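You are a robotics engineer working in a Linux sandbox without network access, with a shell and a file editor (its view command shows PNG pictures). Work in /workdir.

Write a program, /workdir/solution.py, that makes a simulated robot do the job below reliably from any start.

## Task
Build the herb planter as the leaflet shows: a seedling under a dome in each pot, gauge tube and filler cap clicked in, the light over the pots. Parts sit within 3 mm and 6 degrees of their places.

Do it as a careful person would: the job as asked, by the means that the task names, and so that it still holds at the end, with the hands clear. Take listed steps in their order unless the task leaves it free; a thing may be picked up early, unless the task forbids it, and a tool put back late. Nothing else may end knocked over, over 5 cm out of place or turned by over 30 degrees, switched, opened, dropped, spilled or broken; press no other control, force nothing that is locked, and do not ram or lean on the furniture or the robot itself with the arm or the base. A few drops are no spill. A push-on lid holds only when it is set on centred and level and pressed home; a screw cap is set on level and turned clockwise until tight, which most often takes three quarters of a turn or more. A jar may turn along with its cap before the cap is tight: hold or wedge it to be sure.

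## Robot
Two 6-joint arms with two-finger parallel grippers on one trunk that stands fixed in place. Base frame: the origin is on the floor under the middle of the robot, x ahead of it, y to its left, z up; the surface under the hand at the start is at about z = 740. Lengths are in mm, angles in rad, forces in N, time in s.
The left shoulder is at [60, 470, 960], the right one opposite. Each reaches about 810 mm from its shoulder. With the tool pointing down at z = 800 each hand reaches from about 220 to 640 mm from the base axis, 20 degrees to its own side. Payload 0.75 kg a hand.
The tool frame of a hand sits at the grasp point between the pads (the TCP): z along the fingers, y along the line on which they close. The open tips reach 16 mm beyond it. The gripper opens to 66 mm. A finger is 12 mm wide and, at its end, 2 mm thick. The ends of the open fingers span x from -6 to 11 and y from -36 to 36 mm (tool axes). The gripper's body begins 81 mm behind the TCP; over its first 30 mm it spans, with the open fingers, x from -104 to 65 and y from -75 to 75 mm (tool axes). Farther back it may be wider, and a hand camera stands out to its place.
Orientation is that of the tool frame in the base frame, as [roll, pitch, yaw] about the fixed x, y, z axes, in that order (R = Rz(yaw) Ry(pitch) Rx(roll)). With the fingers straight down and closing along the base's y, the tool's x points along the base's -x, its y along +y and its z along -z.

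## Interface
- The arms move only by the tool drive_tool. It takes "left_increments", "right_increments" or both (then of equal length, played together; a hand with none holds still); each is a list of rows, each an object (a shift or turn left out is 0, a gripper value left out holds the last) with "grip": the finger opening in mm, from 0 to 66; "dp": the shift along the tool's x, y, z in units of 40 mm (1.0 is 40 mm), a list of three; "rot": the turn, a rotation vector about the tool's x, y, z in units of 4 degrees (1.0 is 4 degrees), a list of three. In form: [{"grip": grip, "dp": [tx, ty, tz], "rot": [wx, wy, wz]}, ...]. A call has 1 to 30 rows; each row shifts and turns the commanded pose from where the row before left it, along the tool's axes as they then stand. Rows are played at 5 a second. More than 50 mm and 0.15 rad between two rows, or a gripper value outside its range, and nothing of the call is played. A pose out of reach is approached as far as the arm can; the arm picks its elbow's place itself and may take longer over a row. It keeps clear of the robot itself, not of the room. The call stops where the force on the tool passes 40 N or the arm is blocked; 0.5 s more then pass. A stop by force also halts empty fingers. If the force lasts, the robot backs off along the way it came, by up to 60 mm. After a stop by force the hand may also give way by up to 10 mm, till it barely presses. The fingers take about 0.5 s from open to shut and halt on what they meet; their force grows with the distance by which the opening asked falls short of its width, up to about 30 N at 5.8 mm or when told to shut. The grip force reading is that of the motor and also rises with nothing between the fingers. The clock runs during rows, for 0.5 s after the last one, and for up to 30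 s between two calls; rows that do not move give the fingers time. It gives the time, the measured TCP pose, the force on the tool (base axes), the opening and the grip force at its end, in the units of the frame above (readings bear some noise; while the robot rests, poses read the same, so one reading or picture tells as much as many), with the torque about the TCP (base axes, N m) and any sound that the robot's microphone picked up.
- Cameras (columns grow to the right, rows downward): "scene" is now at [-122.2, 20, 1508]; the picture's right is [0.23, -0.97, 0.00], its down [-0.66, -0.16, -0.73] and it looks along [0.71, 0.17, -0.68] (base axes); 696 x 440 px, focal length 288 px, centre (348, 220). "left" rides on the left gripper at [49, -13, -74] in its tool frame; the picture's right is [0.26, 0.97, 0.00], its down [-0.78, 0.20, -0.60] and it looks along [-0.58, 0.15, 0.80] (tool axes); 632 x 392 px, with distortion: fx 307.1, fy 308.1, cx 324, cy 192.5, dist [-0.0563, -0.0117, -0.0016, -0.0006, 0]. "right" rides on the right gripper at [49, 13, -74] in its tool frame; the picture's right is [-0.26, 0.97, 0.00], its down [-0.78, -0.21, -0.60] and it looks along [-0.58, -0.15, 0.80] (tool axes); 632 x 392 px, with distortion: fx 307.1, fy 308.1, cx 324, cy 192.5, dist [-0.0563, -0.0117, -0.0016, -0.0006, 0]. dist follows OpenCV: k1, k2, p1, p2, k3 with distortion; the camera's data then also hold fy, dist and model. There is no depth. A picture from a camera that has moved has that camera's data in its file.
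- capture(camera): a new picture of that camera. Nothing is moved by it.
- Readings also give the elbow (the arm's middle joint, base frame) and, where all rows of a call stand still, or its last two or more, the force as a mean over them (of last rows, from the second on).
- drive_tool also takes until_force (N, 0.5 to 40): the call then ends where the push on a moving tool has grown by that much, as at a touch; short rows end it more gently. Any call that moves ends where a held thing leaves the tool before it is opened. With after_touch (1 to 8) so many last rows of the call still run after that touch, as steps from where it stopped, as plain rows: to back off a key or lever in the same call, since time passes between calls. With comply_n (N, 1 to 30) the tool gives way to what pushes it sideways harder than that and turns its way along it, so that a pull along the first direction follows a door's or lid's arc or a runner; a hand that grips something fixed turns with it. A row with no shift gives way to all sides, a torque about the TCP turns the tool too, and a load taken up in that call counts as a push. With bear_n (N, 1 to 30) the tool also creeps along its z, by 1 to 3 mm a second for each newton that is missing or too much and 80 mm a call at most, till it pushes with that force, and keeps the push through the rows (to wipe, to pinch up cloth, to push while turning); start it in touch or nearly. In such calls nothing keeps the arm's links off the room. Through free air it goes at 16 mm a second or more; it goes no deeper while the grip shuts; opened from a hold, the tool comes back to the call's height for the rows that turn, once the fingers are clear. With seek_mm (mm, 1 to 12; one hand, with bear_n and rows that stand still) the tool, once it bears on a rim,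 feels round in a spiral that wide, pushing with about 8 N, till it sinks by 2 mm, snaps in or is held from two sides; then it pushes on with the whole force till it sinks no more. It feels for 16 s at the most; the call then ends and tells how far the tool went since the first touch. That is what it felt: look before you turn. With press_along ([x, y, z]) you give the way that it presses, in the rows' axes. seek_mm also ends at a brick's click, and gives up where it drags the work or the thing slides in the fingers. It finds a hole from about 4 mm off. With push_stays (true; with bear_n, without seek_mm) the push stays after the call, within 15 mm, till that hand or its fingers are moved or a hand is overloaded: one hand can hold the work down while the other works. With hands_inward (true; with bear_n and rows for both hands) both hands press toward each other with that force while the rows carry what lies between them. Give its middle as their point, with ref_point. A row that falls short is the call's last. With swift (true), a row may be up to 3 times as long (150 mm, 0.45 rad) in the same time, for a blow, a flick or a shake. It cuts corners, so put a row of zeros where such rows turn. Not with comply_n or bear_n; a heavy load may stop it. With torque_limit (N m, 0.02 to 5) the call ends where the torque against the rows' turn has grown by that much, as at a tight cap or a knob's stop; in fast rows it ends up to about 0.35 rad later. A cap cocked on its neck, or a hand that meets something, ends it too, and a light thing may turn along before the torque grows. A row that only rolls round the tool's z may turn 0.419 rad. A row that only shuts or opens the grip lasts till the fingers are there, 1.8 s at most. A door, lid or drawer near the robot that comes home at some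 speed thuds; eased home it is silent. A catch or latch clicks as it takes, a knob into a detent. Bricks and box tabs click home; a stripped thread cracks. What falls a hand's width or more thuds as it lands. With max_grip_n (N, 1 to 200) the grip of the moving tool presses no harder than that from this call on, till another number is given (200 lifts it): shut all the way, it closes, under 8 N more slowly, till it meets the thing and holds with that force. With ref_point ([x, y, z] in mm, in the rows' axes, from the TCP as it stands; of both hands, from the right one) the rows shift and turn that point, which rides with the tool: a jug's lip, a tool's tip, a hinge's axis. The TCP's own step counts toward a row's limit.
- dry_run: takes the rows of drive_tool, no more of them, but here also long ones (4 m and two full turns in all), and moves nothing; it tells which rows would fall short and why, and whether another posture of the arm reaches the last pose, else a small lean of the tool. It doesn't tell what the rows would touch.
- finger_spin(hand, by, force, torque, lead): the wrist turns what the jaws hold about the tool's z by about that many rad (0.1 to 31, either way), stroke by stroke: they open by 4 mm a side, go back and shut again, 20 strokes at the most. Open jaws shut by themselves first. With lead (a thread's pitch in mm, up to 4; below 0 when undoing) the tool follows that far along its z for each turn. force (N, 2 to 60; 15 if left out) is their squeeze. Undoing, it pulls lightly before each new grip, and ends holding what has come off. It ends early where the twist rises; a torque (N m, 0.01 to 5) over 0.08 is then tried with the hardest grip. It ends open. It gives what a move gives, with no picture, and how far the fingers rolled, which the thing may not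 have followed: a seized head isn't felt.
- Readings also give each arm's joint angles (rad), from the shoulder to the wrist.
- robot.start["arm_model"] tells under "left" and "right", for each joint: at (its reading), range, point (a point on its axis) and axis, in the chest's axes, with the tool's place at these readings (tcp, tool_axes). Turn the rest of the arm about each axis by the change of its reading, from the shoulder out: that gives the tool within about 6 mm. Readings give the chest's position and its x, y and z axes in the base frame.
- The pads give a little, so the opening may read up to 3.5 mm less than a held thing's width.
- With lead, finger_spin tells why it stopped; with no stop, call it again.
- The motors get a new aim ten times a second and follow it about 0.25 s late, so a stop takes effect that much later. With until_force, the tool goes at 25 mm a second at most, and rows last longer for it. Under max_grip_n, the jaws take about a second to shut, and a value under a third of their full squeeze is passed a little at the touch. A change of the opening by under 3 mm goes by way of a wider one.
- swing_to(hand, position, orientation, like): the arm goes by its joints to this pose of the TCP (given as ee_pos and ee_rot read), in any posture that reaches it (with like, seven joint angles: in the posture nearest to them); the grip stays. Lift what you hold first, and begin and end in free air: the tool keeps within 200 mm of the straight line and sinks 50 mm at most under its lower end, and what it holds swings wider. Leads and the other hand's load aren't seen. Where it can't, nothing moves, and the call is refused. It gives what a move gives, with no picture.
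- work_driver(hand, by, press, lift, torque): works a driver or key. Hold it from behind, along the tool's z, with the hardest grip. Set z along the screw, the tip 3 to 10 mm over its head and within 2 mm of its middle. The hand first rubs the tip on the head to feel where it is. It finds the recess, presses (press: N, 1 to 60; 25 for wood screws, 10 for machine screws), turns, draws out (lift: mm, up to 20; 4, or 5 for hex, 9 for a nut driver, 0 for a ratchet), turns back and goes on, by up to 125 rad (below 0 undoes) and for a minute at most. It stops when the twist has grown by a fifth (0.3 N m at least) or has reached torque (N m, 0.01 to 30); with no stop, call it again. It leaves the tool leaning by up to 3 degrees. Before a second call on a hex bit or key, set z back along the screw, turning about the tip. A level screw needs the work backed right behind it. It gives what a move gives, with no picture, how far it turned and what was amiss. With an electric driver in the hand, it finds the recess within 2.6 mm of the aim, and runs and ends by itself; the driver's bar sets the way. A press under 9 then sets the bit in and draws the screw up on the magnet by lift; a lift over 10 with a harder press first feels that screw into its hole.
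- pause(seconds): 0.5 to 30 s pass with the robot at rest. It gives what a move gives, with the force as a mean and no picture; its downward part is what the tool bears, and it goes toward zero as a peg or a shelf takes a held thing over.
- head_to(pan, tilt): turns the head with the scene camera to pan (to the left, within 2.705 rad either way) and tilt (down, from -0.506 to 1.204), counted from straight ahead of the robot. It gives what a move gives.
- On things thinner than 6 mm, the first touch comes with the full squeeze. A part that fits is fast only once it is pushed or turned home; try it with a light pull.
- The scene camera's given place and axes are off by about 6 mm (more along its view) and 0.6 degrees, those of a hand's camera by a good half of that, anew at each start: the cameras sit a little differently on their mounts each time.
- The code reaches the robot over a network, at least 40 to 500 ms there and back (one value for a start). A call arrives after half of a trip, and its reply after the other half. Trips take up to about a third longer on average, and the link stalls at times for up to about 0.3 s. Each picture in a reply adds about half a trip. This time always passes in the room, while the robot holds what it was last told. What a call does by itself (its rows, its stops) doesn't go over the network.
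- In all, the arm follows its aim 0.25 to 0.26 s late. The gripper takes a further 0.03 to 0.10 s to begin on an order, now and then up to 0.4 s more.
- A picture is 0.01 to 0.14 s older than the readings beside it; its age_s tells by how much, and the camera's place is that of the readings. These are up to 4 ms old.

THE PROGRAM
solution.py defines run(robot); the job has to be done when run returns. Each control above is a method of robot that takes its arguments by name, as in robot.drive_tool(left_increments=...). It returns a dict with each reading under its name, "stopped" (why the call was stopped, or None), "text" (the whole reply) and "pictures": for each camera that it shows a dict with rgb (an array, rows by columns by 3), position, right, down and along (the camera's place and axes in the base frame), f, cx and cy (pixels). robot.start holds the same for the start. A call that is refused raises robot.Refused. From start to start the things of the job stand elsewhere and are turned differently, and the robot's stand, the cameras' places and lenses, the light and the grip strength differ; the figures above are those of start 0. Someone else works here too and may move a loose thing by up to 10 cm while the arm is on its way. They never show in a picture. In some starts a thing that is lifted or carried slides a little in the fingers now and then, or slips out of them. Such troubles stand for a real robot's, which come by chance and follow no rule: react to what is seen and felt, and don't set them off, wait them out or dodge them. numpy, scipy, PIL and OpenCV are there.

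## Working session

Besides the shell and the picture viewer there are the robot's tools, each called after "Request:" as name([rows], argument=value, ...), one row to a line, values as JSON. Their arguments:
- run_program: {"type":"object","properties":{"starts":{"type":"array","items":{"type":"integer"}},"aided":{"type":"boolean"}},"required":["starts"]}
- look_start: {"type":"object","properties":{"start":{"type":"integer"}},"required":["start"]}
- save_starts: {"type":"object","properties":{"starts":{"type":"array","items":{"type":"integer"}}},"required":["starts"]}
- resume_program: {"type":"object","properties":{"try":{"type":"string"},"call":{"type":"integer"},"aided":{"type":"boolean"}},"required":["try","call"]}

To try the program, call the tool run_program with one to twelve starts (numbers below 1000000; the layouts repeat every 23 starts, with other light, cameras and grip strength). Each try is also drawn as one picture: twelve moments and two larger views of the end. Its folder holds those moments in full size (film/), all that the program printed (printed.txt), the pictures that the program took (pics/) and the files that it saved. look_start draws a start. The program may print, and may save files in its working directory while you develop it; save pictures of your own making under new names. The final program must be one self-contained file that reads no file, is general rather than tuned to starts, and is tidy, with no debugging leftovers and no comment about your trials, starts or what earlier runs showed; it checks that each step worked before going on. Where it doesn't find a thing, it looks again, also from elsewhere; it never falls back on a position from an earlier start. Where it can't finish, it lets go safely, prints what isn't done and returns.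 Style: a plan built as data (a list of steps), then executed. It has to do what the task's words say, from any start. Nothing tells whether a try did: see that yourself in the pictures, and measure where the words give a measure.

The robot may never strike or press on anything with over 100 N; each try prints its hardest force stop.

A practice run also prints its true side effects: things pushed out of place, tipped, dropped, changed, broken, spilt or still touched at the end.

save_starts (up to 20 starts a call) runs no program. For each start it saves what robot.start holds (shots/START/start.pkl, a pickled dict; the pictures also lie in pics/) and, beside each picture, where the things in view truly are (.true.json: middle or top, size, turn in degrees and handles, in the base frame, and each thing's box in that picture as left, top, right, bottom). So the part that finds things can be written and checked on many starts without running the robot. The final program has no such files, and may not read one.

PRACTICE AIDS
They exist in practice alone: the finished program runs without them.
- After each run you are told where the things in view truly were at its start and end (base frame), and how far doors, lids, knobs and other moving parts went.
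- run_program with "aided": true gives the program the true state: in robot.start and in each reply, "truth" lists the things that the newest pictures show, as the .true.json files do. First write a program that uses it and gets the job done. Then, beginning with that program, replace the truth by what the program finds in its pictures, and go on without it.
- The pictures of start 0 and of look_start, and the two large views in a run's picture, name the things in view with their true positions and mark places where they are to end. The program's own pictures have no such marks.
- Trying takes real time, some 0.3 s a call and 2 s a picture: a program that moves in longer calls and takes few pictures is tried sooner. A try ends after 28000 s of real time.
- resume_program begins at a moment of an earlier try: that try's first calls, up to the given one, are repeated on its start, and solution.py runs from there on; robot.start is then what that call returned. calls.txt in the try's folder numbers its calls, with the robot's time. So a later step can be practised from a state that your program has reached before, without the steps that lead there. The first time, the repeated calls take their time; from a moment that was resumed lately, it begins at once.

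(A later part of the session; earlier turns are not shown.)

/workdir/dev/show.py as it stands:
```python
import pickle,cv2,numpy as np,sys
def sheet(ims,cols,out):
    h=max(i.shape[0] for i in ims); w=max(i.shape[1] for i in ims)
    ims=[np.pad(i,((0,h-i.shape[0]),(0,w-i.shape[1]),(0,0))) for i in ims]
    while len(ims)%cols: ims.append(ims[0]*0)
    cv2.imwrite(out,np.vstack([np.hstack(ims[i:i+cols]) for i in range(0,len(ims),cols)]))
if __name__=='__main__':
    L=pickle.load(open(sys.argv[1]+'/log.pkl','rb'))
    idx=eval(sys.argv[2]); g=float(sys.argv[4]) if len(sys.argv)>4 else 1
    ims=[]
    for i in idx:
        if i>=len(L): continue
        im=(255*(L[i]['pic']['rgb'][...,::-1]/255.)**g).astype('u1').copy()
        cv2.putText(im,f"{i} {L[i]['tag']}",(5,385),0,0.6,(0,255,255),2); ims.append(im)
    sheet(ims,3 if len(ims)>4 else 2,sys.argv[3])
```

Request:
run_program(starts=[110,112,113,114,115,116,117,118,119,120])

```text
start 110: the program ran to its end; ended at 1471 s after 687 calls; force stops 0; side effects: none; picture: runs/040_start110/film.png
truly, at the start (base frame, mm): planter trough middle [565.0, 18.0, 770.0], turned -84.0 degrees; planter deck middle [511.0, 454.0, 765.0], turned 19.0 degrees; seedling pot middle [305.0, -99.0, 766.0], turned -11.0 degrees; basil seedling middle [778.0, -324.0, 776.0], turned 154.0 degrees; seedling dome middle [369.0, -522.0, 761.0], turned 79.0 degrees; seedling pot middle [372.0, -187.0, 770.0], turned 82.0 degrees; basil seedling middle [552.0, -329.0, 780.0], turned -85.0 degrees; seedling dome middle [639.0, -500.0, 761.0], turned 62.0 degrees; seedling pot middle [441.0, -520.0, 766.0], turned -178.0 degrees; basil seedling middle [374.0, -104.0, 776.0], turned -71.0 degrees; seedling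 dome middle [744.0, -251.0, 761.0], turned 43.0 degrees; seedling pot middle [380.0, 28.0, 766.0], turned 97.0 degrees; basil seedling middle [459.0, -364.0, 780.0], turned 86.0 degrees; seedling dome middle [378.0, -282.0, 765.0], turned -35.0 degrees; level float middle [565.0, -390.0, 788.0], turned -90.0 degrees; light post middle [591.0, 279.0, 809.0], turned -88.0 degrees
truly, at the end (base frame, mm): planter trough middle [383.0, 18.0, 770.0], turned -75.0 degrees; planter deck middle [382.0, 18.0, 812.0], turned -75.0 degrees; seedling pot middle [351.0, 47.0, 789.0], turned 17.0 degrees; basil seedling middle [390.0, -91.0, 802.0], turned 114.0 degrees; seedling dome middle [370.0, -23.0, 829.0], turned 107.0 degrees; seedling pot middle [370.0, -23.0, 789.0], turned 129.0 degrees; basil seedling middle [333.0, 117.0, 802.0], turned -19.0 degrees; seedling dome middle [333.0, 117.0, 829.0], turned 106.0 degrees; seedling pot middle [389.0, -92.0, 789.0], turned -151.0 degrees; basil seedling middle [350.0, 47.0, 802.0], turned -39.0 degrees; seedling dome middle [389.0, -91.0, 829.0], turned 116.0 degrees; seedling pot middle [333.0, 117.0, 789.0], turned 61.0 degrees; basil seedling middle [371.0, -23.0, 802.0], turned 109.0 degrees; seedling dome middle [352.0, 47.0, 829.0], turned 50.0 degrees; level float middle [448.0, -80.0, 790.0], turned -47.0 degrees; light post middle [419.0, 28.0, 870.0], turned -165.0 degrees
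The planter is built.

start 112: the program ran to its end; ended at 1416 s after 627 calls; force stops 0; side effects: none; picture: runs/040_start112/film.png
truly, at the start (base frame, mm): planter trough middle [439.0, 109.0, 770.0], turned -34.0 degrees; planter deck middle [400.0, 529.0, 765.0], turned -172.0 degrees; seedling pot middle [286.0, -220.0, 770.0], turned 167.0 degrees; basil seedling middle [491.0, -224.0, 780.0], turned -55.0 degrees; seedling dome middle [418.0, -263.0, 765.0], turned 35.0 degrees; seedling pot middle [389.0, -85.0, 770.0], turned -91.0 degrees; basil seedling middle [656.0, -288.0, 776.0], turned 9.0 degrees; seedling dome middle [313.0, -417.0, 761.0], turned 76.0 degrees; seedling pot middle [310.0, -85.0, 770.0], turned 151.0 degrees; basil seedling middle [513.0, -355.0, 776.0], turned 50.0 degrees; seedling dome middle [433.0, -399.0, 761.0], turned -157.0 degrees; seedling pot middle [519.0, -108.0, 770.0], turned 167.0 degrees; basil seedling middle [611.0, -353.0, 776.0], turned -52.0 degrees; seedling dome middle [372.0, -167.0, 765.0], turned -92.0 degrees; level float middle [504.0, -282.0, 788.0], turned -91.0 degrees; light post middle [562.0, 368.0, 809.0], turned -82.0 degrees
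truly, at the end (base frame, mm): planter trough middle [390.0, 39.0, 770.0], turned 2.0 degrees; planter deck middle [390.0, 39.0, 812.0], turned 2.0 degrees; seedling pot middle [282.0, 13.0, 789.0], turned -134.0 degrees; basil seedling middle [355.0, 15.0, 802.0], turned -9.0 degrees; seedling dome middle [425.0, 17.0, 829.0], turned 7.0 degrees; seedling pot middle [354.0, 16.0, 789.0], turned -63.0 degrees; basil seedling middle [498.0, 21.0, 802.0], turned 15.0 degrees; seedling dome middle [282.0, 13.0, 829.0], turned 154.0 degrees; seedling pot middle [498.0, 20.0, 789.0], turned 159.0 degrees; basil seedling middle [282.0, 14.0, 802.0], turned 88.0 degrees; seedling dome middle [355.0, 16.0, 829.0], turned -158.0 degrees; seedling pot middle [425.0, 18.0, 789.0], turned -178.0 degrees; basil seedling middle [424.0, 18.0, 802.0], turned 14.0 degrees; seedling dome middle [498.0, 21.0, 829.0], turned -29.0 degrees; level float middle [501.0, 79.0, 790.0], turned -115.0 degrees; light post middle [388.0, 78.0, 870.0], turned -178.0 degrees
The planter is built.

start 113: the program ran to its end; ended at 1379 s after 674 calls; force stops 0; side effects: none; picture: runs/040_start113/film.png
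truly, at the start (base frame, mm): planter trough middle [440.0, 26.0, 770.0], turned -89.0 degrees; planter deck middle [421.0, 392.0, 763.0], turned 178.0 degrees; seedling pot middle [299.0, 32.0, 766.0], turned 52.0 degrees; basil seedling middle [624.0, -447.0, 776.0], turned 137.0 degrees; seedling dome middle [295.0, -215.0, 765.0], turned 59.0 degrees; seedling pot middle [288.0, 133.0, 766.0], turned 96.0 degrees; basil seedling middle [312.0, -323.0, 780.0], turned 92.0 degrees; seedling dome middle [311.0, -388.0, 765.0], turned 14.0 degrees; seedling pot middle [572.0, -5.0, 766.0], turned 85.0 degrees; basil seedling middle [557.0, -529.0, 776.0], turned 173.0 degrees; seedling dome middle [298.0, -44.0, 761.0], turned -89.0 degrees; seedling pot middle [485.0, -263.0, 770.0], turned -159.0 degrees; basil seedling middle [396.0, -451.0, 776.0], turned 96.0 degrees; seedling dome middle [661.0, -306.0, 761.0], turned -141.0 degrees; level float middle [515.0, -390.0, 788.0], turned -90.0 degrees; light post middle [541.0, 255.0, 809.0], turned -92.0 degrees
truly, at the end (base frame, mm): planter trough middle [384.0, 14.0, 770.0], turned -48.0 degrees; planter deck middle [384.0, 14.0, 812.0], turned -49.0 degrees; seedling pot middle [391.0, -28.0, 789.0], turned 65.0 degrees; basil seedling middle [296.0, 82.0, 802.0], turned -149.0 degrees; seedling dome middle [344.0, 26.0, 829.0], turned 0.0 degrees; seedling pot middle [343.0, 26.0, 789.0], turned 123.0 degrees; basil seedling middle [439.0, -82.0, 802.0], turned 74.0 degrees; seedling dome middle [439.0, -81.0, 829.0], turned 10.0 degrees; seedling pot middle [296.0, 81.0, 789.0], turned 40.0 degrees; basil seedling middle [344.0, 26.0, 802.0], turned -135.0 degrees; seedling dome middle [296.0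, 81.0, 829.0], turned -172.0 degrees; seedling pot middle [438.0, -81.0, 789.0], turned -90.0 degrees; basil seedling middle [391.0, -28.0, 802.0], turned -167.0 degrees; seedling dome middle [391.0, -28.0, 829.0], turned -115.0 degrees; level float middle [486.0, -44.0, 790.0], turned -36.0 degrees; light post middle [413.0, 39.0, 870.0], turned -139.0 degrees
The planter is built.

start 114: the program ran to its end; ended at 1419 s after 685 calls; force stops 0; side effects: none; picture: runs/040_start114/film.png
truly, at the start (base frame, mm): planter trough middle [492.0, 20.0, 770.0], turned -86.0 degrees; planter deck middle [574.0, 438.0, 765.0], turned -166.0 degrees; seedling pot middle [591.0, -323.0, 770.0], turned -1.0 degrees; basil seedling middle [618.0, -399.0, 780.0], turned 55.0 degrees; seedling dome middle [291.0, -414.0, 761.0], turned -171.0 degrees; seedling pot middle [344.0, -47.0, 766.0], turned -149.0 degrees; basil seedling middle [635.0, -92.0, 776.0], turned -174.0 degrees; seedling dome middle [465.0, -351.0, 765.0], turned 111.0 degrees; seedling pot middle [703.0, -265.0, 766.0], turned -69.0 degrees; basil seedling middle [377.0, -318.0, 780.0], turned 30.0 degrees; seedling dome middle [421.0, -544.0, 761.0], turned 32.0 degrees; seedling pot middle [366.0, -126.0, 766.0], turned 0.0 degrees; basil seedling middle [453.0, -272.0, 780.0], turned -123.0 degrees; seedling dome middle [643.0, -502.0, 761.0], turned 62.0 degrees; level float middle [565.0, -440.0, 788.0], turned -90.0 degrees; light post middle [609.0, 275.0, 809.0], turned -85.0 degrees
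truly, at the end (base frame, mm): planter trough middle [369.0, -37.0, 770.0], turned -75.0 degrees; planter deck middle [369.0, -37.0, 812.0], turned -75.0 degrees; seedling pot middle [320.0, 62.0, 789.0], turned 60.0 degrees; basil seedling middle [319.0, 62.0, 802.0], turned 109.0 degrees; seedling dome middle [375.0, -148.0, 829.0], turned -166.0 degrees; seedling pot middle [338.0, -8.0, 789.0], turned -151.0 degrees; basil seedling middle [375.0, -148.0, 802.0], turned 158.0 degrees; seedling dome middle [339.0, -8.0, 829.0], turned 153.0 degrees; seedling pot middle [375.0, -147.0, 789.0], turned -81.0 degrees; basil seedling middle [338.0, -8.0, 802.0], turned 67.0 degrees; seedling dome middle [357.0, -78.0, 829.0], turned 65.0 degrees; seedling pot middle [357.0, -78.0, 789.0], turned 9.0 degrees; basil seedling middle [357.0, -78.0, 802.0], turned -101.0 degrees; seedling dome middle [321.0, 62.0, 829.0], turned 106.0 degrees; light post middle [406.0, -27.0, 870.0], turned -165.0 degrees; grow light middle [374.0, -35.0, 925.0], turned -75.0 degrees
Trying again, since the trough is not where it was.
The planter is built.

start 115: the program ran to its end; ended at 1491 s after 664 calls; force stops 0; side effects: none; picture: runs/040_start115/film.png
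truly, at the start (base frame, mm): planter trough middle [522.0, -31.0, 770.0], turned -91.0 degrees; planter deck middle [480.0, 384.0, 763.0], turned 180.0 degrees; seedling pot middle [376.0, -125.0, 766.0], turned -120.0 degrees; basil seedling middle [608.0, -379.0, 780.0], turned -98.0 degrees; seedling dome middle [538.0, -281.0, 765.0], turned -110.0 degrees; seedling pot middle [752.0, -350.0, 766.0], turned -96.0 degrees; basil seedling middle [295.0, -207.0, 776.0], turned -163.0 degrees; seedling dome middle [522.0, -570.0, 761.0], turned 11.0 degrees; seedling pot middle [385.0, 115.0, 766.0], turned 65.0 degrees; basil seedling middle [407.0, -316.0, 780.0], turned 133.0 degrees; seedling dome middle [368.0, -250.0, 765.0], turned -9.0 degrees; seedling pot middle [618.0, -304.0, 770.0], turned 21.0 degrees; basil seedling middle [633.0, -111.0, 776.0], turned -130.0 degrees; seedling dome middle [426.0, -395.0, 765.0], turned -2.0 degrees; level float middle [568.0, -444.0, 788.0], turned -91.0 degrees; light post middle [604.0, 250.0, 809.0], turned -90.0 degrees
truly, at the end (base frame, mm): planter trough middle [341.0, -5.0, 770.0], turned -89.0 degrees; planter deck middle [341.0, -5.0, 812.0], turned -89.0 degrees; seedling pot middle [319.0, 31.0, 789.0], turned -89.0 degrees; basil seedling middle [318.0, 104.0, 802.0], turned -65.0 degrees; seedling dome middle [318.0, 103.0, 829.0], turned -35.0 degrees; seedling pot middle [319.0, -114.0, 789.0], turned -109.0 degrees; basil seedling middle [319.0, -41.0, 802.0], turned -164.0 degrees; seedling dome middle [318.0, 31.0, 829.0], turned 75.0 degrees; seedling pot middle [317.0, 103.0, 789.0], turned 59.0 degrees; basil seedling middle [318.0, 31.0, 802.0], turned -180.0 degrees; seedling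 dome middle [319.0, -42.0, 829.0], turned 8.0 degrees; seedling pot middle [319.0, -42.0, 789.0], turned 51.0 degrees; basil seedling middle [320.0, -114.0, 802.0], turned -143.0 degrees; seedling dome middle [319.0, -114.0, 829.0], turned 29.0 degrees; light post middle [379.0, -5.0, 870.0], turned -179.0 degrees; grow light middle [346.0, -6.0, 925.0], turned -89.0 degrees
The planter is built.

start 116: the program ran to its end; ended at 1486 s after 627 calls; force stops 0; side effects: none; picture: runs/040_start116/film.png
truly, at the start (base frame, mm): planter trough middle [508.0, 68.0, 770.0], turned -83.0 degrees; planter deck middle [567.0, 524.0, 765.0], turned -169.0 degrees; seedling pot middle [428.0, -346.0, 770.0], turned -107.0 degrees; basil seedling middle [386.0, -69.0, 776.0], turned -153.0 degrees; seedling dome middle [393.0, -217.0, 765.0], turned 134.0 degrees; seedling pot middle [445.0, -146.0, 770.0], turned -90.0 degrees; basil seedling middle [646.0, -5.0, 776.0], turned 132.0 degrees; seedling dome middle [530.0, -225.0, 765.0], turned 102.0 degrees; seedling pot middle [731.0, -292.0, 766.0], turned 22.0 degrees; basil seedling middle [758.0, -189.0, 776.0], turned 89.0 degrees; seedling dome middle [453.0, -474.0, 761.0], turned -55.0 degrees; seedling pot middle [368.0, 95.0, 766.0], turned 90.0 degrees; basil seedling middle [621.0, -347.0, 780.0], turned 80.0 degrees; seedling dome middle [605.0, -221.0, 765.0], turned -90.0 degrees; level float middle [565.0, -340.0, 788.0], turned -90.0 degrees; light post middle [603.0, 367.0, 809.0], turned -84.0 degrees
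truly, at the end (base frame, mm): planter trough middle [338.0, 53.0, 770.0], turned -90.0 degrees; planter deck middle [337.0, 53.0, 812.0], turned -90.0 degrees; seedling pot middle [315.0, 17.0, 789.0], turned -68.0 degrees; basil seedling middle [315.0, 89.0, 802.0], turned -123.0 degrees; seedling dome middle [315.0, 16.0, 829.0], turned 164.0 degrees; seedling pot middle [315.0, 88.0, 789.0], turned -52.0 degrees; basil seedling middle [315.0, 18.0, 802.0], turned 146.0 degrees; seedling dome middle [315.0, 88.0, 829.0], turned 151.0 degrees; seedling pot middle [315.0, -56.0, 789.0], turned 21.0 degrees; basil seedling middle [316.0, -55.0, 802.0], turned 162.0 degrees; seedling dome middle [315.0, -55.0, 829.0], turned -23.0 degrees; seedling pot middle [315.0, 161.0, 789.0], turned 91.0 degrees; basil seedling middle [315.0, 162.0, 802.0], turned 110.0 degrees; seedling dome middle [315.0, 161.0, 829.0], turned -10.0 degrees; level float middle [376.0, -59.0, 790.0], turned -27.0 degrees; light post middle [376.0, 53.0, 870.0], turned -180.0 degrees
The planter is built.

start 117: the program ran to its end; ended at 1391 s after 685 calls; force stops 0; side effects: none; picture: runs/040_start117/film.png
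truly, at the start (base frame, mm): planter trough middle [450.0, 67.0, 770.0], turned -92.0 degrees; planter deck middle [444.0, 445.0, 763.0], turned -179.0 degrees; seedling pot middle [478.0, -243.0, 770.0], turned -99.0 degrees; basil seedling middle [335.0, -458.0, 776.0], turned 159.0 degrees; seedling dome middle [505.0, -451.0, 761.0], turned -37.0 degrees; seedling pot middle [272.0, -84.0, 766.0], turned 73.0 degrees; basil seedling middle [250.0, -474.0, 776.0], turned 134.0 degrees; seedling dome middle [584.0, 4.0, 761.0], turned -154.0 degrees; seedling pot middle [321.0, 54.0, 766.0], turned 149.0 degrees; basil seedling middle [573.0, -226.0, 780.0], turned -109.0 degrees; seedling dome middle [693.0, -455.0, 761.0], turned 29.0 degrees; seedling pot middle [588.0, 128.0, 766.0], turned 33.0 degrees; basil seedling middle [363.0, -295.0, 780.0], turned -141.0 degrees; seedling dome middle [341.0, -91.0, 761.0], turned -179.0 degrees; level float middle [515.0, -390.0, 788.0], turned -90.0 degrees; light post middle [571.0, 313.0, 809.0], turned -89.0 degrees
truly, at the end (base frame, mm): planter trough middle [399.0, -11.0, 770.0], turned -31.0 degrees; planter deck middle [399.0, -11.0, 812.0], turned -31.0 degrees; seedling pot middle [480.0, -86.0, 789.0], turned -68.0 degrees; basil seedling middle [296.0, 27.0, 802.0], turned -83.0 degrees; seedling dome middle [419.0, -48.0, 829.0], turned -56.0 degrees; seedling pot middle [418.0, -48.0, 789.0], turned 75.0 degrees; basil seedling middle [358.0, -11.0, 802.0], turned -31.0 degrees; seedling dome middle [357.0, -11.0, 829.0], turned -108.0 degrees; seedling pot middle [357.0, -11.0, 789.0], turned 175.0 degrees; basil seedling middle [479.0, -86.0, 802.0], turned -96.0 degrees; seedling dome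 middle [295.0, 27.0, 829.0], turned 69.0 degrees; seedling pot middle [295.0, 27.0, 789.0], turned -12.0 degrees; basil seedling middle [418.0, -48.0, 802.0], turned -109.0 degrees; seedling dome middle [479.0, -85.0, 829.0], turned 170.0 degrees; light post middle [418.0, 22.0, 870.0], turned -121.0 degrees; grow light middle [401.0, -6.0, 925.0], turned -31.0 degrees
Trying again, since the fingers missed the pot.
The planter is built.

start 118: the program ran to its end; ended at 1627 s after 708 calls; force stops 0; side effects: none; picture: runs/040_start118/film.png
truly, at the start (base frame, mm): planter trough middle [457.0, -35.0, 770.0], turned -93.0 degrees; planter deck middle [535.0, 432.0, 763.0], turned 170.0 degrees; seedling pot middle [322.0, -75.0, 766.0], turned -122.0 degrees; basil seedling middle [525.0, -317.0, 780.0], turned 35.0 degrees; seedling dome middle [331.0, -157.0, 761.0], turned 134.0 degrees; seedling pot middle [519.0, -245.0, 770.0], turned 177.0 degrees; basil seedling middle [618.0, -555.0, 776.0], turned 73.0 degrees; seedling dome middle [600.0, -236.0, 765.0], turned 145.0 degrees; seedling pot middle [617.0, -123.0, 766.0], turned 28.0 degrees; basil seedling middle [476.0, -374.0, 780.0], turned -90.0 degrees; seedling dome middle [728.0, -397.0, 761.0], turned -113.0 degrees; seedling pot middle [411.0, -245.0, 770.0], turned 68.0 degrees; basil seedling middle [447.0, -509.0, 776.0], turned -95.0 degrees; seedling dome middle [680.0, -295.0, 761.0], turned 125.0 degrees; level float middle [565.0, -440.0, 788.0], turned -90.0 degrees; light post middle [633.0, 278.0, 809.0], turned -100.0 degrees
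truly, at the end (base frame, mm): planter trough middle [447.0, 4.0, 770.0], turned -29.0 degrees; planter deck middle [447.0, 4.0, 812.0], turned -29.0 degrees; seedling pot middle [531.0, -68.0, 789.0], turned -107.0 degrees; basil seedling middle [406.0, 3.0, 802.0], turned 136.0 degrees; seedling dome middle [468.0, -32.0, 829.0], turned -176.0 degrees; seedling pot middle [468.0, -32.0, 789.0], turned -96.0 degrees; basil seedling middle [530.0, -68.0, 802.0], turned 152.0 degrees; seedling dome middle [530.0, -67.0, 829.0], turned -131.0 degrees; seedling pot middle [343.0, 38.0, 789.0], turned 38.0 degrees; basil seedling middle [343.0, 39.0, 802.0], turned 64.0 degrees; seedling dome middle [343.0, 38.0, 829.0], turned -84.0 degrees; seedling pot middle [405.0, 3.0, 789.0], turned 175.0 degrees; basil seedling middle [468.0, -32.0, 802.0], turned 3.0 degrees; seedling dome middle [405.0, 3.0, 829.0], turned 143.0 degrees; level float middle [563.0, -17.0, 790.0], turned -90.0 degrees; light post middle [466.0, 38.0, 870.0], turned -119.0 degrees
Trying again, since the fingers missed the filler cap.
Trying again, since something is in the way of the right hand.
The planter is built.

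start 119: the program ran to its end; ended at 1225 s after 600 calls; force stops 0; side effects: none; picture: runs/040_start119/film.png
truly, at the start (base frame, mm): planter trough middle [495.0, 36.0, 770.0], turned -93.0 degrees; planter deck middle [459.0, 460.0, 765.0], turned -2.0 degrees; seedling pot middle [345.0, -98.0, 766.0], turned -55.0 degrees; basil seedling middle [577.0, -461.0, 776.0], turned -44.0 degrees; seedling dome middle [426.0, -343.0, 765.0], turned -154.0 degrees; seedling pot middle [572.0, -294.0, 770.0], turned 1.0 degrees; basil seedling middle [383.0, -506.0, 776.0], turned 111.0 degrees; seedling dome middle [361.0, -25.0, 761.0], turned 88.0 degrees; seedling pot middle [300.0, -179.0, 766.0], turned -4.0 degrees; basil seedling middle [608.0, -44.0, 776.0], turned 13.0 degrees; seedling dome middle [500.0, -338.0, 765.0], turned 69.0 degrees; seedling pot middle [446.0, -266.0, 770.0], turned -21.0 degrees; basil seedling middle [740.0, -431.0, 776.0], turned -55.0 degrees; seedling dome middle [783.0, -356.0, 761.0], turned -155.0 degrees; level float middle [565.0, -390.0, 788.0], turned -90.0 degrees; light post middle [612.0, 283.0, 809.0], turned -93.0 degrees
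truly, at the end (base frame, mm): planter trough middle [405.0, 14.0, 770.0], turned -61.0 degrees; planter deck middle [405.0, 14.0, 812.0], turned -61.0 degrees; seedling pot middle [368.0, 36.0, 789.0], turned -68.0 degrees; basil seedling middle [333.0, 98.0, 802.0], turned -15.0 degrees; seedling dome middle [402.0, -28.0, 829.0], turned -139.0 degrees; seedling pot middle [333.0, 98.0, 789.0], turned 24.0 degrees; basil seedling middle [368.0, 36.0, 802.0], turned 122.0 degrees; seedling dome middle [333.0, 98.0, 829.0], turned 22.0 degrees; seedling pot middle [402.0, -28.0, 789.0], turned 23.0 degrees; basil seedling middle [437.0, -90.0, 802.0], turned 41.0 degrees; seedling dome middle [368.0, 36.0, 829.0], turned 82.0 degrees; seedling pot middle [438.0, -90.0, 789.0], turned 38.0 degrees; basil seedling middle [402.0, -27.0, 802.0], turned 19.0 degrees; seedling dome middle [438.0, -90.0, 829.0], turned -36.0 degrees; level float middle [493.0, -65.0, 790.0], turned -45.0 degrees; light post middle [438.0, 33.0, 870.0], turned -151.0 degrees
The planter is built.

start 120: the program ran to its end; ended at 1267 s after 635 calls; force stops 0; side effects: none; picture: runs/040_start120/film.png
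truly, at the start (base frame, mm): planter trough middle [414.0, 32.0, 770.0], turned -88.0 degrees; planter deck middle [510.0, 461.0, 765.0], turned 153.0 degrees; seedling pot middle [315.0, -196.0, 770.0], turned -90.0 degrees; basil seedling middle [271.0, 5.0, 776.0], turned -160.0 degrees; seedling dome middle [329.0, -346.0, 765.0], turned 44.0 degrees; seedling pot middle [459.0, -481.0, 766.0], turned -140.0 degrees; basil seedling middle [424.0, -348.0, 780.0], turned -177.0 degrees; seedling dome middle [522.0, -190.0, 765.0], turned 103.0 degrees; seedling pot middle [649.0, -382.0, 766.0], turned -142.0 degrees; basil seedling middle [318.0, -448.0, 776.0], turned -173.0 degrees; seedling dome middle [555.0, -261.0, 765.0], turned -98.0 degrees; seedling pot middle [550.0, 54.0, 766.0], turned -154.0 degrees; basil seedling middle [388.0, -230.0, 780.0], turned 102.0 degrees; seedling dome middle [552.0, -48.0, 761.0], turned 67.0 degrees; level float middle [515.0, -390.0, 788.0], turned -90.0 degrees; light post middle [547.0, 279.0, 809.0], turned -90.0 degrees
truly, at the end (base frame, mm): planter trough middle [390.0, 18.0, 770.0], turned -59.0 degrees; planter deck middle [390.0, 17.0, 812.0], turned -59.0 degrees; seedling pot middle [389.0, -25.0, 789.0], turned -104.0 degrees; basil seedling middle [315.0, 99.0, 802.0], turned -133.0 degrees; seedling dome middle [425.0, -86.0, 829.0], turned 32.0 degrees; seedling pot middle [352.0, 37.0, 789.0], turned -48.0 degrees; basil seedling middle [389.0, -25.0, 802.0], turned 169.0 degrees; seedling dome middle [353.0, 37.0, 829.0], turned 135.0 degrees; seedling pot middle [315.0, 100.0, 789.0], turned -82.0 degrees; basil seedling middle [425.0, -86.0, 802.0], turned -161.0 degrees; seedling dome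 middle [315.0, 99.0, 829.0], turned -20.0 degrees; seedling pot middle [426.0, -87.0, 789.0], turned -177.0 degrees; basil seedling middle [353.0, 37.0, 802.0], turned 162.0 degrees; seedling dome middle [389.0, -26.0, 829.0], turned -21.0 degrees; level float middle [480.0, -58.0, 790.0], turned -44.0 degrees; light post middle [423.0, 37.0, 870.0], turned -149.0 degrees
The planter is built.
```

```bash
cd /workdir/dev; cat ends.py; ls /workdir/runs/040_start110 /workdir/runs/040_start110/film; for s in 110 112 113 114 115 116 117 118 119 120; do echo "== $s"; grep -i -E "snap|pop|thud|crack|click" /workdir/runs/040_start$s/calls.txt | cut -c1-160; done | head -60; head -5 /workdir/runs/040_start110/calls.txt | cut -c1-200
```

```text
import sys,glob,cv2,numpy as np
from show import sheet
ims=[]
for d in sorted(glob.glob(f'/workdir/runs/{sys.argv[1]}*')):
    im=cv2.imread(d+'/film.png'); h,w=im.shape[:2]
    f=sorted(glob.glob(d+'/film/*.png'))[-1]; im=cv2.imread(f)
    im=cv2.resize(im,(480,int(480*im.shape[0]/im.shape[1])),interpolation=cv2.INTER_AREA); cv2.putText(im,d.split('/')[-1],(5,20),0,.6,(0,255,0),2); ims.append(im)
sheet(ims,4,'/tmp/v.png')
/workdir/runs/040_start110:
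calls.txt
film
film.png
pics
printed.txt
solution.py

/workdir/runs/040_start110/film:
00_0s.png
01_36s.png
02_79s.png
03_159s.png
04_228s.png
05_326s.png
06_516s.png
07_717s.png
08_935s.png
09_1096s.png
10_1284s.png
11_1471s.png
== 110
== 112
== 113
== 114
== 115
== 116
== 117
== 118
== 119
== 120
1 3.2 s drive_tool
2 8.5 s drive_tool
3 9.7 s head_to
4 9.9 s capture
5 15.1 s drive_tool
```

View /workdir/runs/040_start118/film.png

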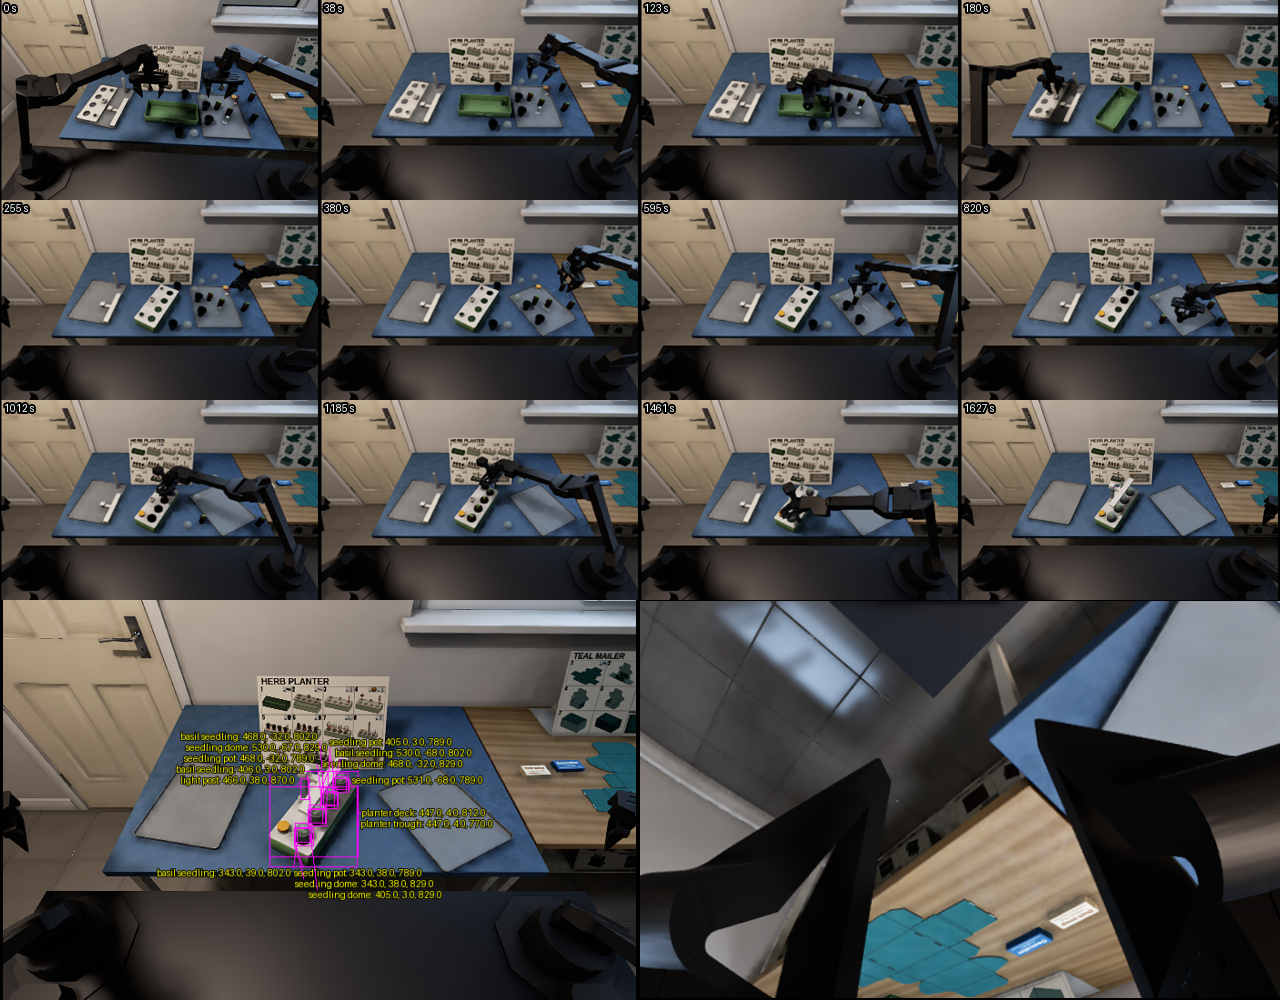

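```bash
cd /workdir/runs/040_start118; awk '$2>235 && $2<420' calls.txt | tr '\n' ';' | cut -c1-2500; echo; ls pics | grep png | tr '\n' ' ' | cut -c1-1500; echo; cat /workdir/dev/pv.py; cat printed.txt
```

```text
90 241.8 s drive_tool;91 245.8 s drive_tool;92 246.1 s capture;93 248.9 s drive_tool;94 251.1 s drive_tool;95 251.3 s capture;96 253.6 s drive_tool;97 255.5 s drive_tool;98 257.3 s drive_tool;99 259.5 s drive_tool;100 261.7 s drive_tool;101 263.3 s drive_tool;102 265.9 s drive_tool;103 271.3 s drive_tool;104 271.7 s capture;105 275.1 s drive_tool;106 277.3 s drive_tool;107 277.6 s capture;108 280.1 s drive_tool;109 282.2 s drive_tool;110 284.4 s drive_tool;111 291.2 s drive_tool;112 293.2 s drive_tool;113 294.8 s drive_tool;114 301.5 s drive_tool;115 307.7 s drive_tool;116 309.3 s drive_tool;117 310.9 s drive_tool;118 313.4 s drive_tool;119 314.5 s swing_to;120 316.8 s drive_tool;121 317.1 s capture;122 322.6 s drive_tool;123 322.9 s capture;124 325.5 s drive_tool;125 327.7 s drive_tool;126 328.0 s capture;127 330.3 s drive_tool;128 332.1 s drive_tool;129 334.0 s drive_tool;130 336.2 s drive_tool;131 338.4 s drive_tool;132 340.6 s drive_tool;133 342.4 s drive_tool;134 344.0 s drive_tool;135 346.7 s drive_tool;136 347.7 s swing_to;137 351.4 s drive_tool;138 351.6 s capture;139 354.8 s drive_tool;140 355.0 s capture;141 358.6 s drive_tool;142 358.9 s capture;143 380.3 s drive_tool;144 380.6 s capture;145 384.7 s drive_tool;146 385.0 s capture;147 388.5 s drive_tool;148 388.8 s capture;149 407.8 s drive_tool;150 408.0 s capture;151 411.1 s drive_tool;152 411.4 s capture;153 414.6 s drive_tool;154 414.9 s capture;

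000_left.png 000_right.png 000_scene.png 005_scene.png 008_right.png 010_right.png 013_right.png 015_right.png 018_right.png 020_right.png 023_right.png 025_right.png 028_right.png 030_right.png 034_left.png 037_left.png 039_left.png 042_left.png 044_left.png 047_left.png 050_left.png 052_left.png 057_right.png 060_right.png 078_right.png 082_left.png 086_left.png 098_left.png 102_left.png 112_left.png 116_right.png 119_right.png 130_right.png 133_right.png 149_right.png 151_right.png 155_right.png 168_right.png 170_right.png 172_right.png 175_right.png 177_right.png 179_right.png 182_right.png 184_right.png 186_right.png 188_right.png 191_right.png 193_right.png 195_right.png 199_right.png 206_right.png 209_right.png 219_right.png 224_left.png 235_right.png 238_right.png 246_right.png 254_right.png 263_right.png 267_right.png 275_right.png 285_right.png 288_right.png 295_right.png 299_right.png 317_right.png 320_right.png 327_right.png 330_right.png 343_right.png 345_right.png 348_right.png 356_right.png 359_right.png 369_right.png 371_right.png 374_right.png 382_right.png 385_right.png 396_right.png 398_right.png 401_right.png 409_right.png 412_right.png 422_right.png 424_right.png 428_right.png 439_right.png 442_right.png 456_right.png 458_right.png 461_right.png 469_right.png 472_right.png 485_right.png 487_right.png 490_right.png 499_right.png 503_right.png 513_right.png 515_right.png 518_right.png 527_right.png 531_right.png 544_right.png 546_right.png 549_right.png 560

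import sys,cv2,glob
from show import sheet
run=glob.glob(f'/workdir/runs/{sys.argv[1]}*')[0]
ims=[]
for n in sys.argv[2:]:
    f=glob.glob(f'{run}/pics/{int(n):03d}_*.png')[0]
    im=cv2.imread(f); im=(255*(im/255.)**.75).astype('u1'); im=cv2.resize(im,(506,314),interpolation=cv2.INTER_AREA); cv2.putText(im,f.split('/')[-1],(5,20),0,.6,(0,255,0),2); ims.append(im)
sheet(ims,3,'/tmp/v.png')
Trying again, since the fingers missed the filler cap.
Trying again, since something is in the way of the right hand.
The planter is built.
```

```bash
cd /workdir/dev; python pv.py 040_start118 116 119 130 133 149 151 155 168 170
```

```text
(no output)
```

View /tmp/v.png

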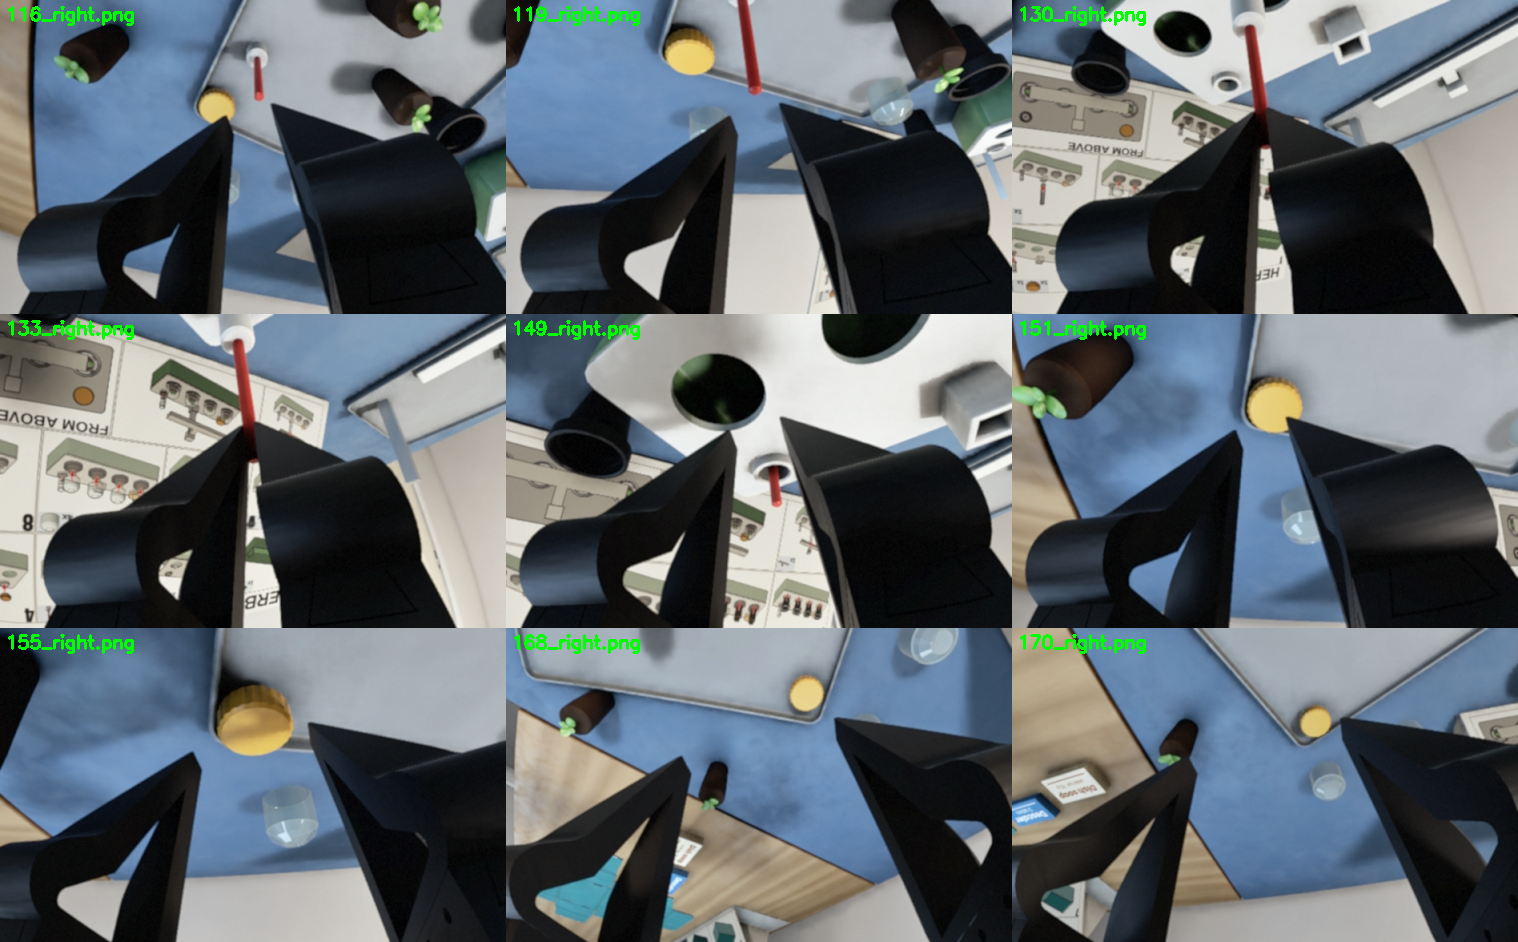

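```bash
cd /workdir/runs/040_start118; ls film; python - <<'E'
import cv2,numpy as np,glob
fs=sorted(glob.glob('film/*.png'))
ims=[cv2.imread(fs[i]) for i in (4,5,6,11)]
print(ims[0].shape)
h,w=ims[0].shape[:2]
ims=[cv2.resize(im[int(.2*h):int(.78*h),int(.4*w):int(.9*w)],None,fx=2.2,fy=2.2,interpolation=cv2.INTER_CUBIC) for im in ims]
cv2.imwrite('/tmp/v.png',np.vstack([np.hstack(ims[:2]),np.hstack(ims[2:])]))
E
cat pics/005_scene.json; ls pics | grep scene
```

```text
00_0s.png
01_38s.png
02_123s.png
03_180s.png
04_255s.png
05_380s.png
06_595s.png
07_820s.png
08_1012s.png
09_1185s.png
10_1461s.png
11_1627s.png
(400, 640, 3)
{"position": [-125.0, -0.0, 1499.5], "right": [0.0004, -1.0, 0.0], "down": [-0.7518, -0.0003, -0.6594], "along": [0.6594, 0.0002, -0.7518], "f": 346.1, "cx": 348.0, "cy": 220.0, "age_s": 0.115}000_scene.json
000_scene.png
005_scene.json
005_scene.png
```

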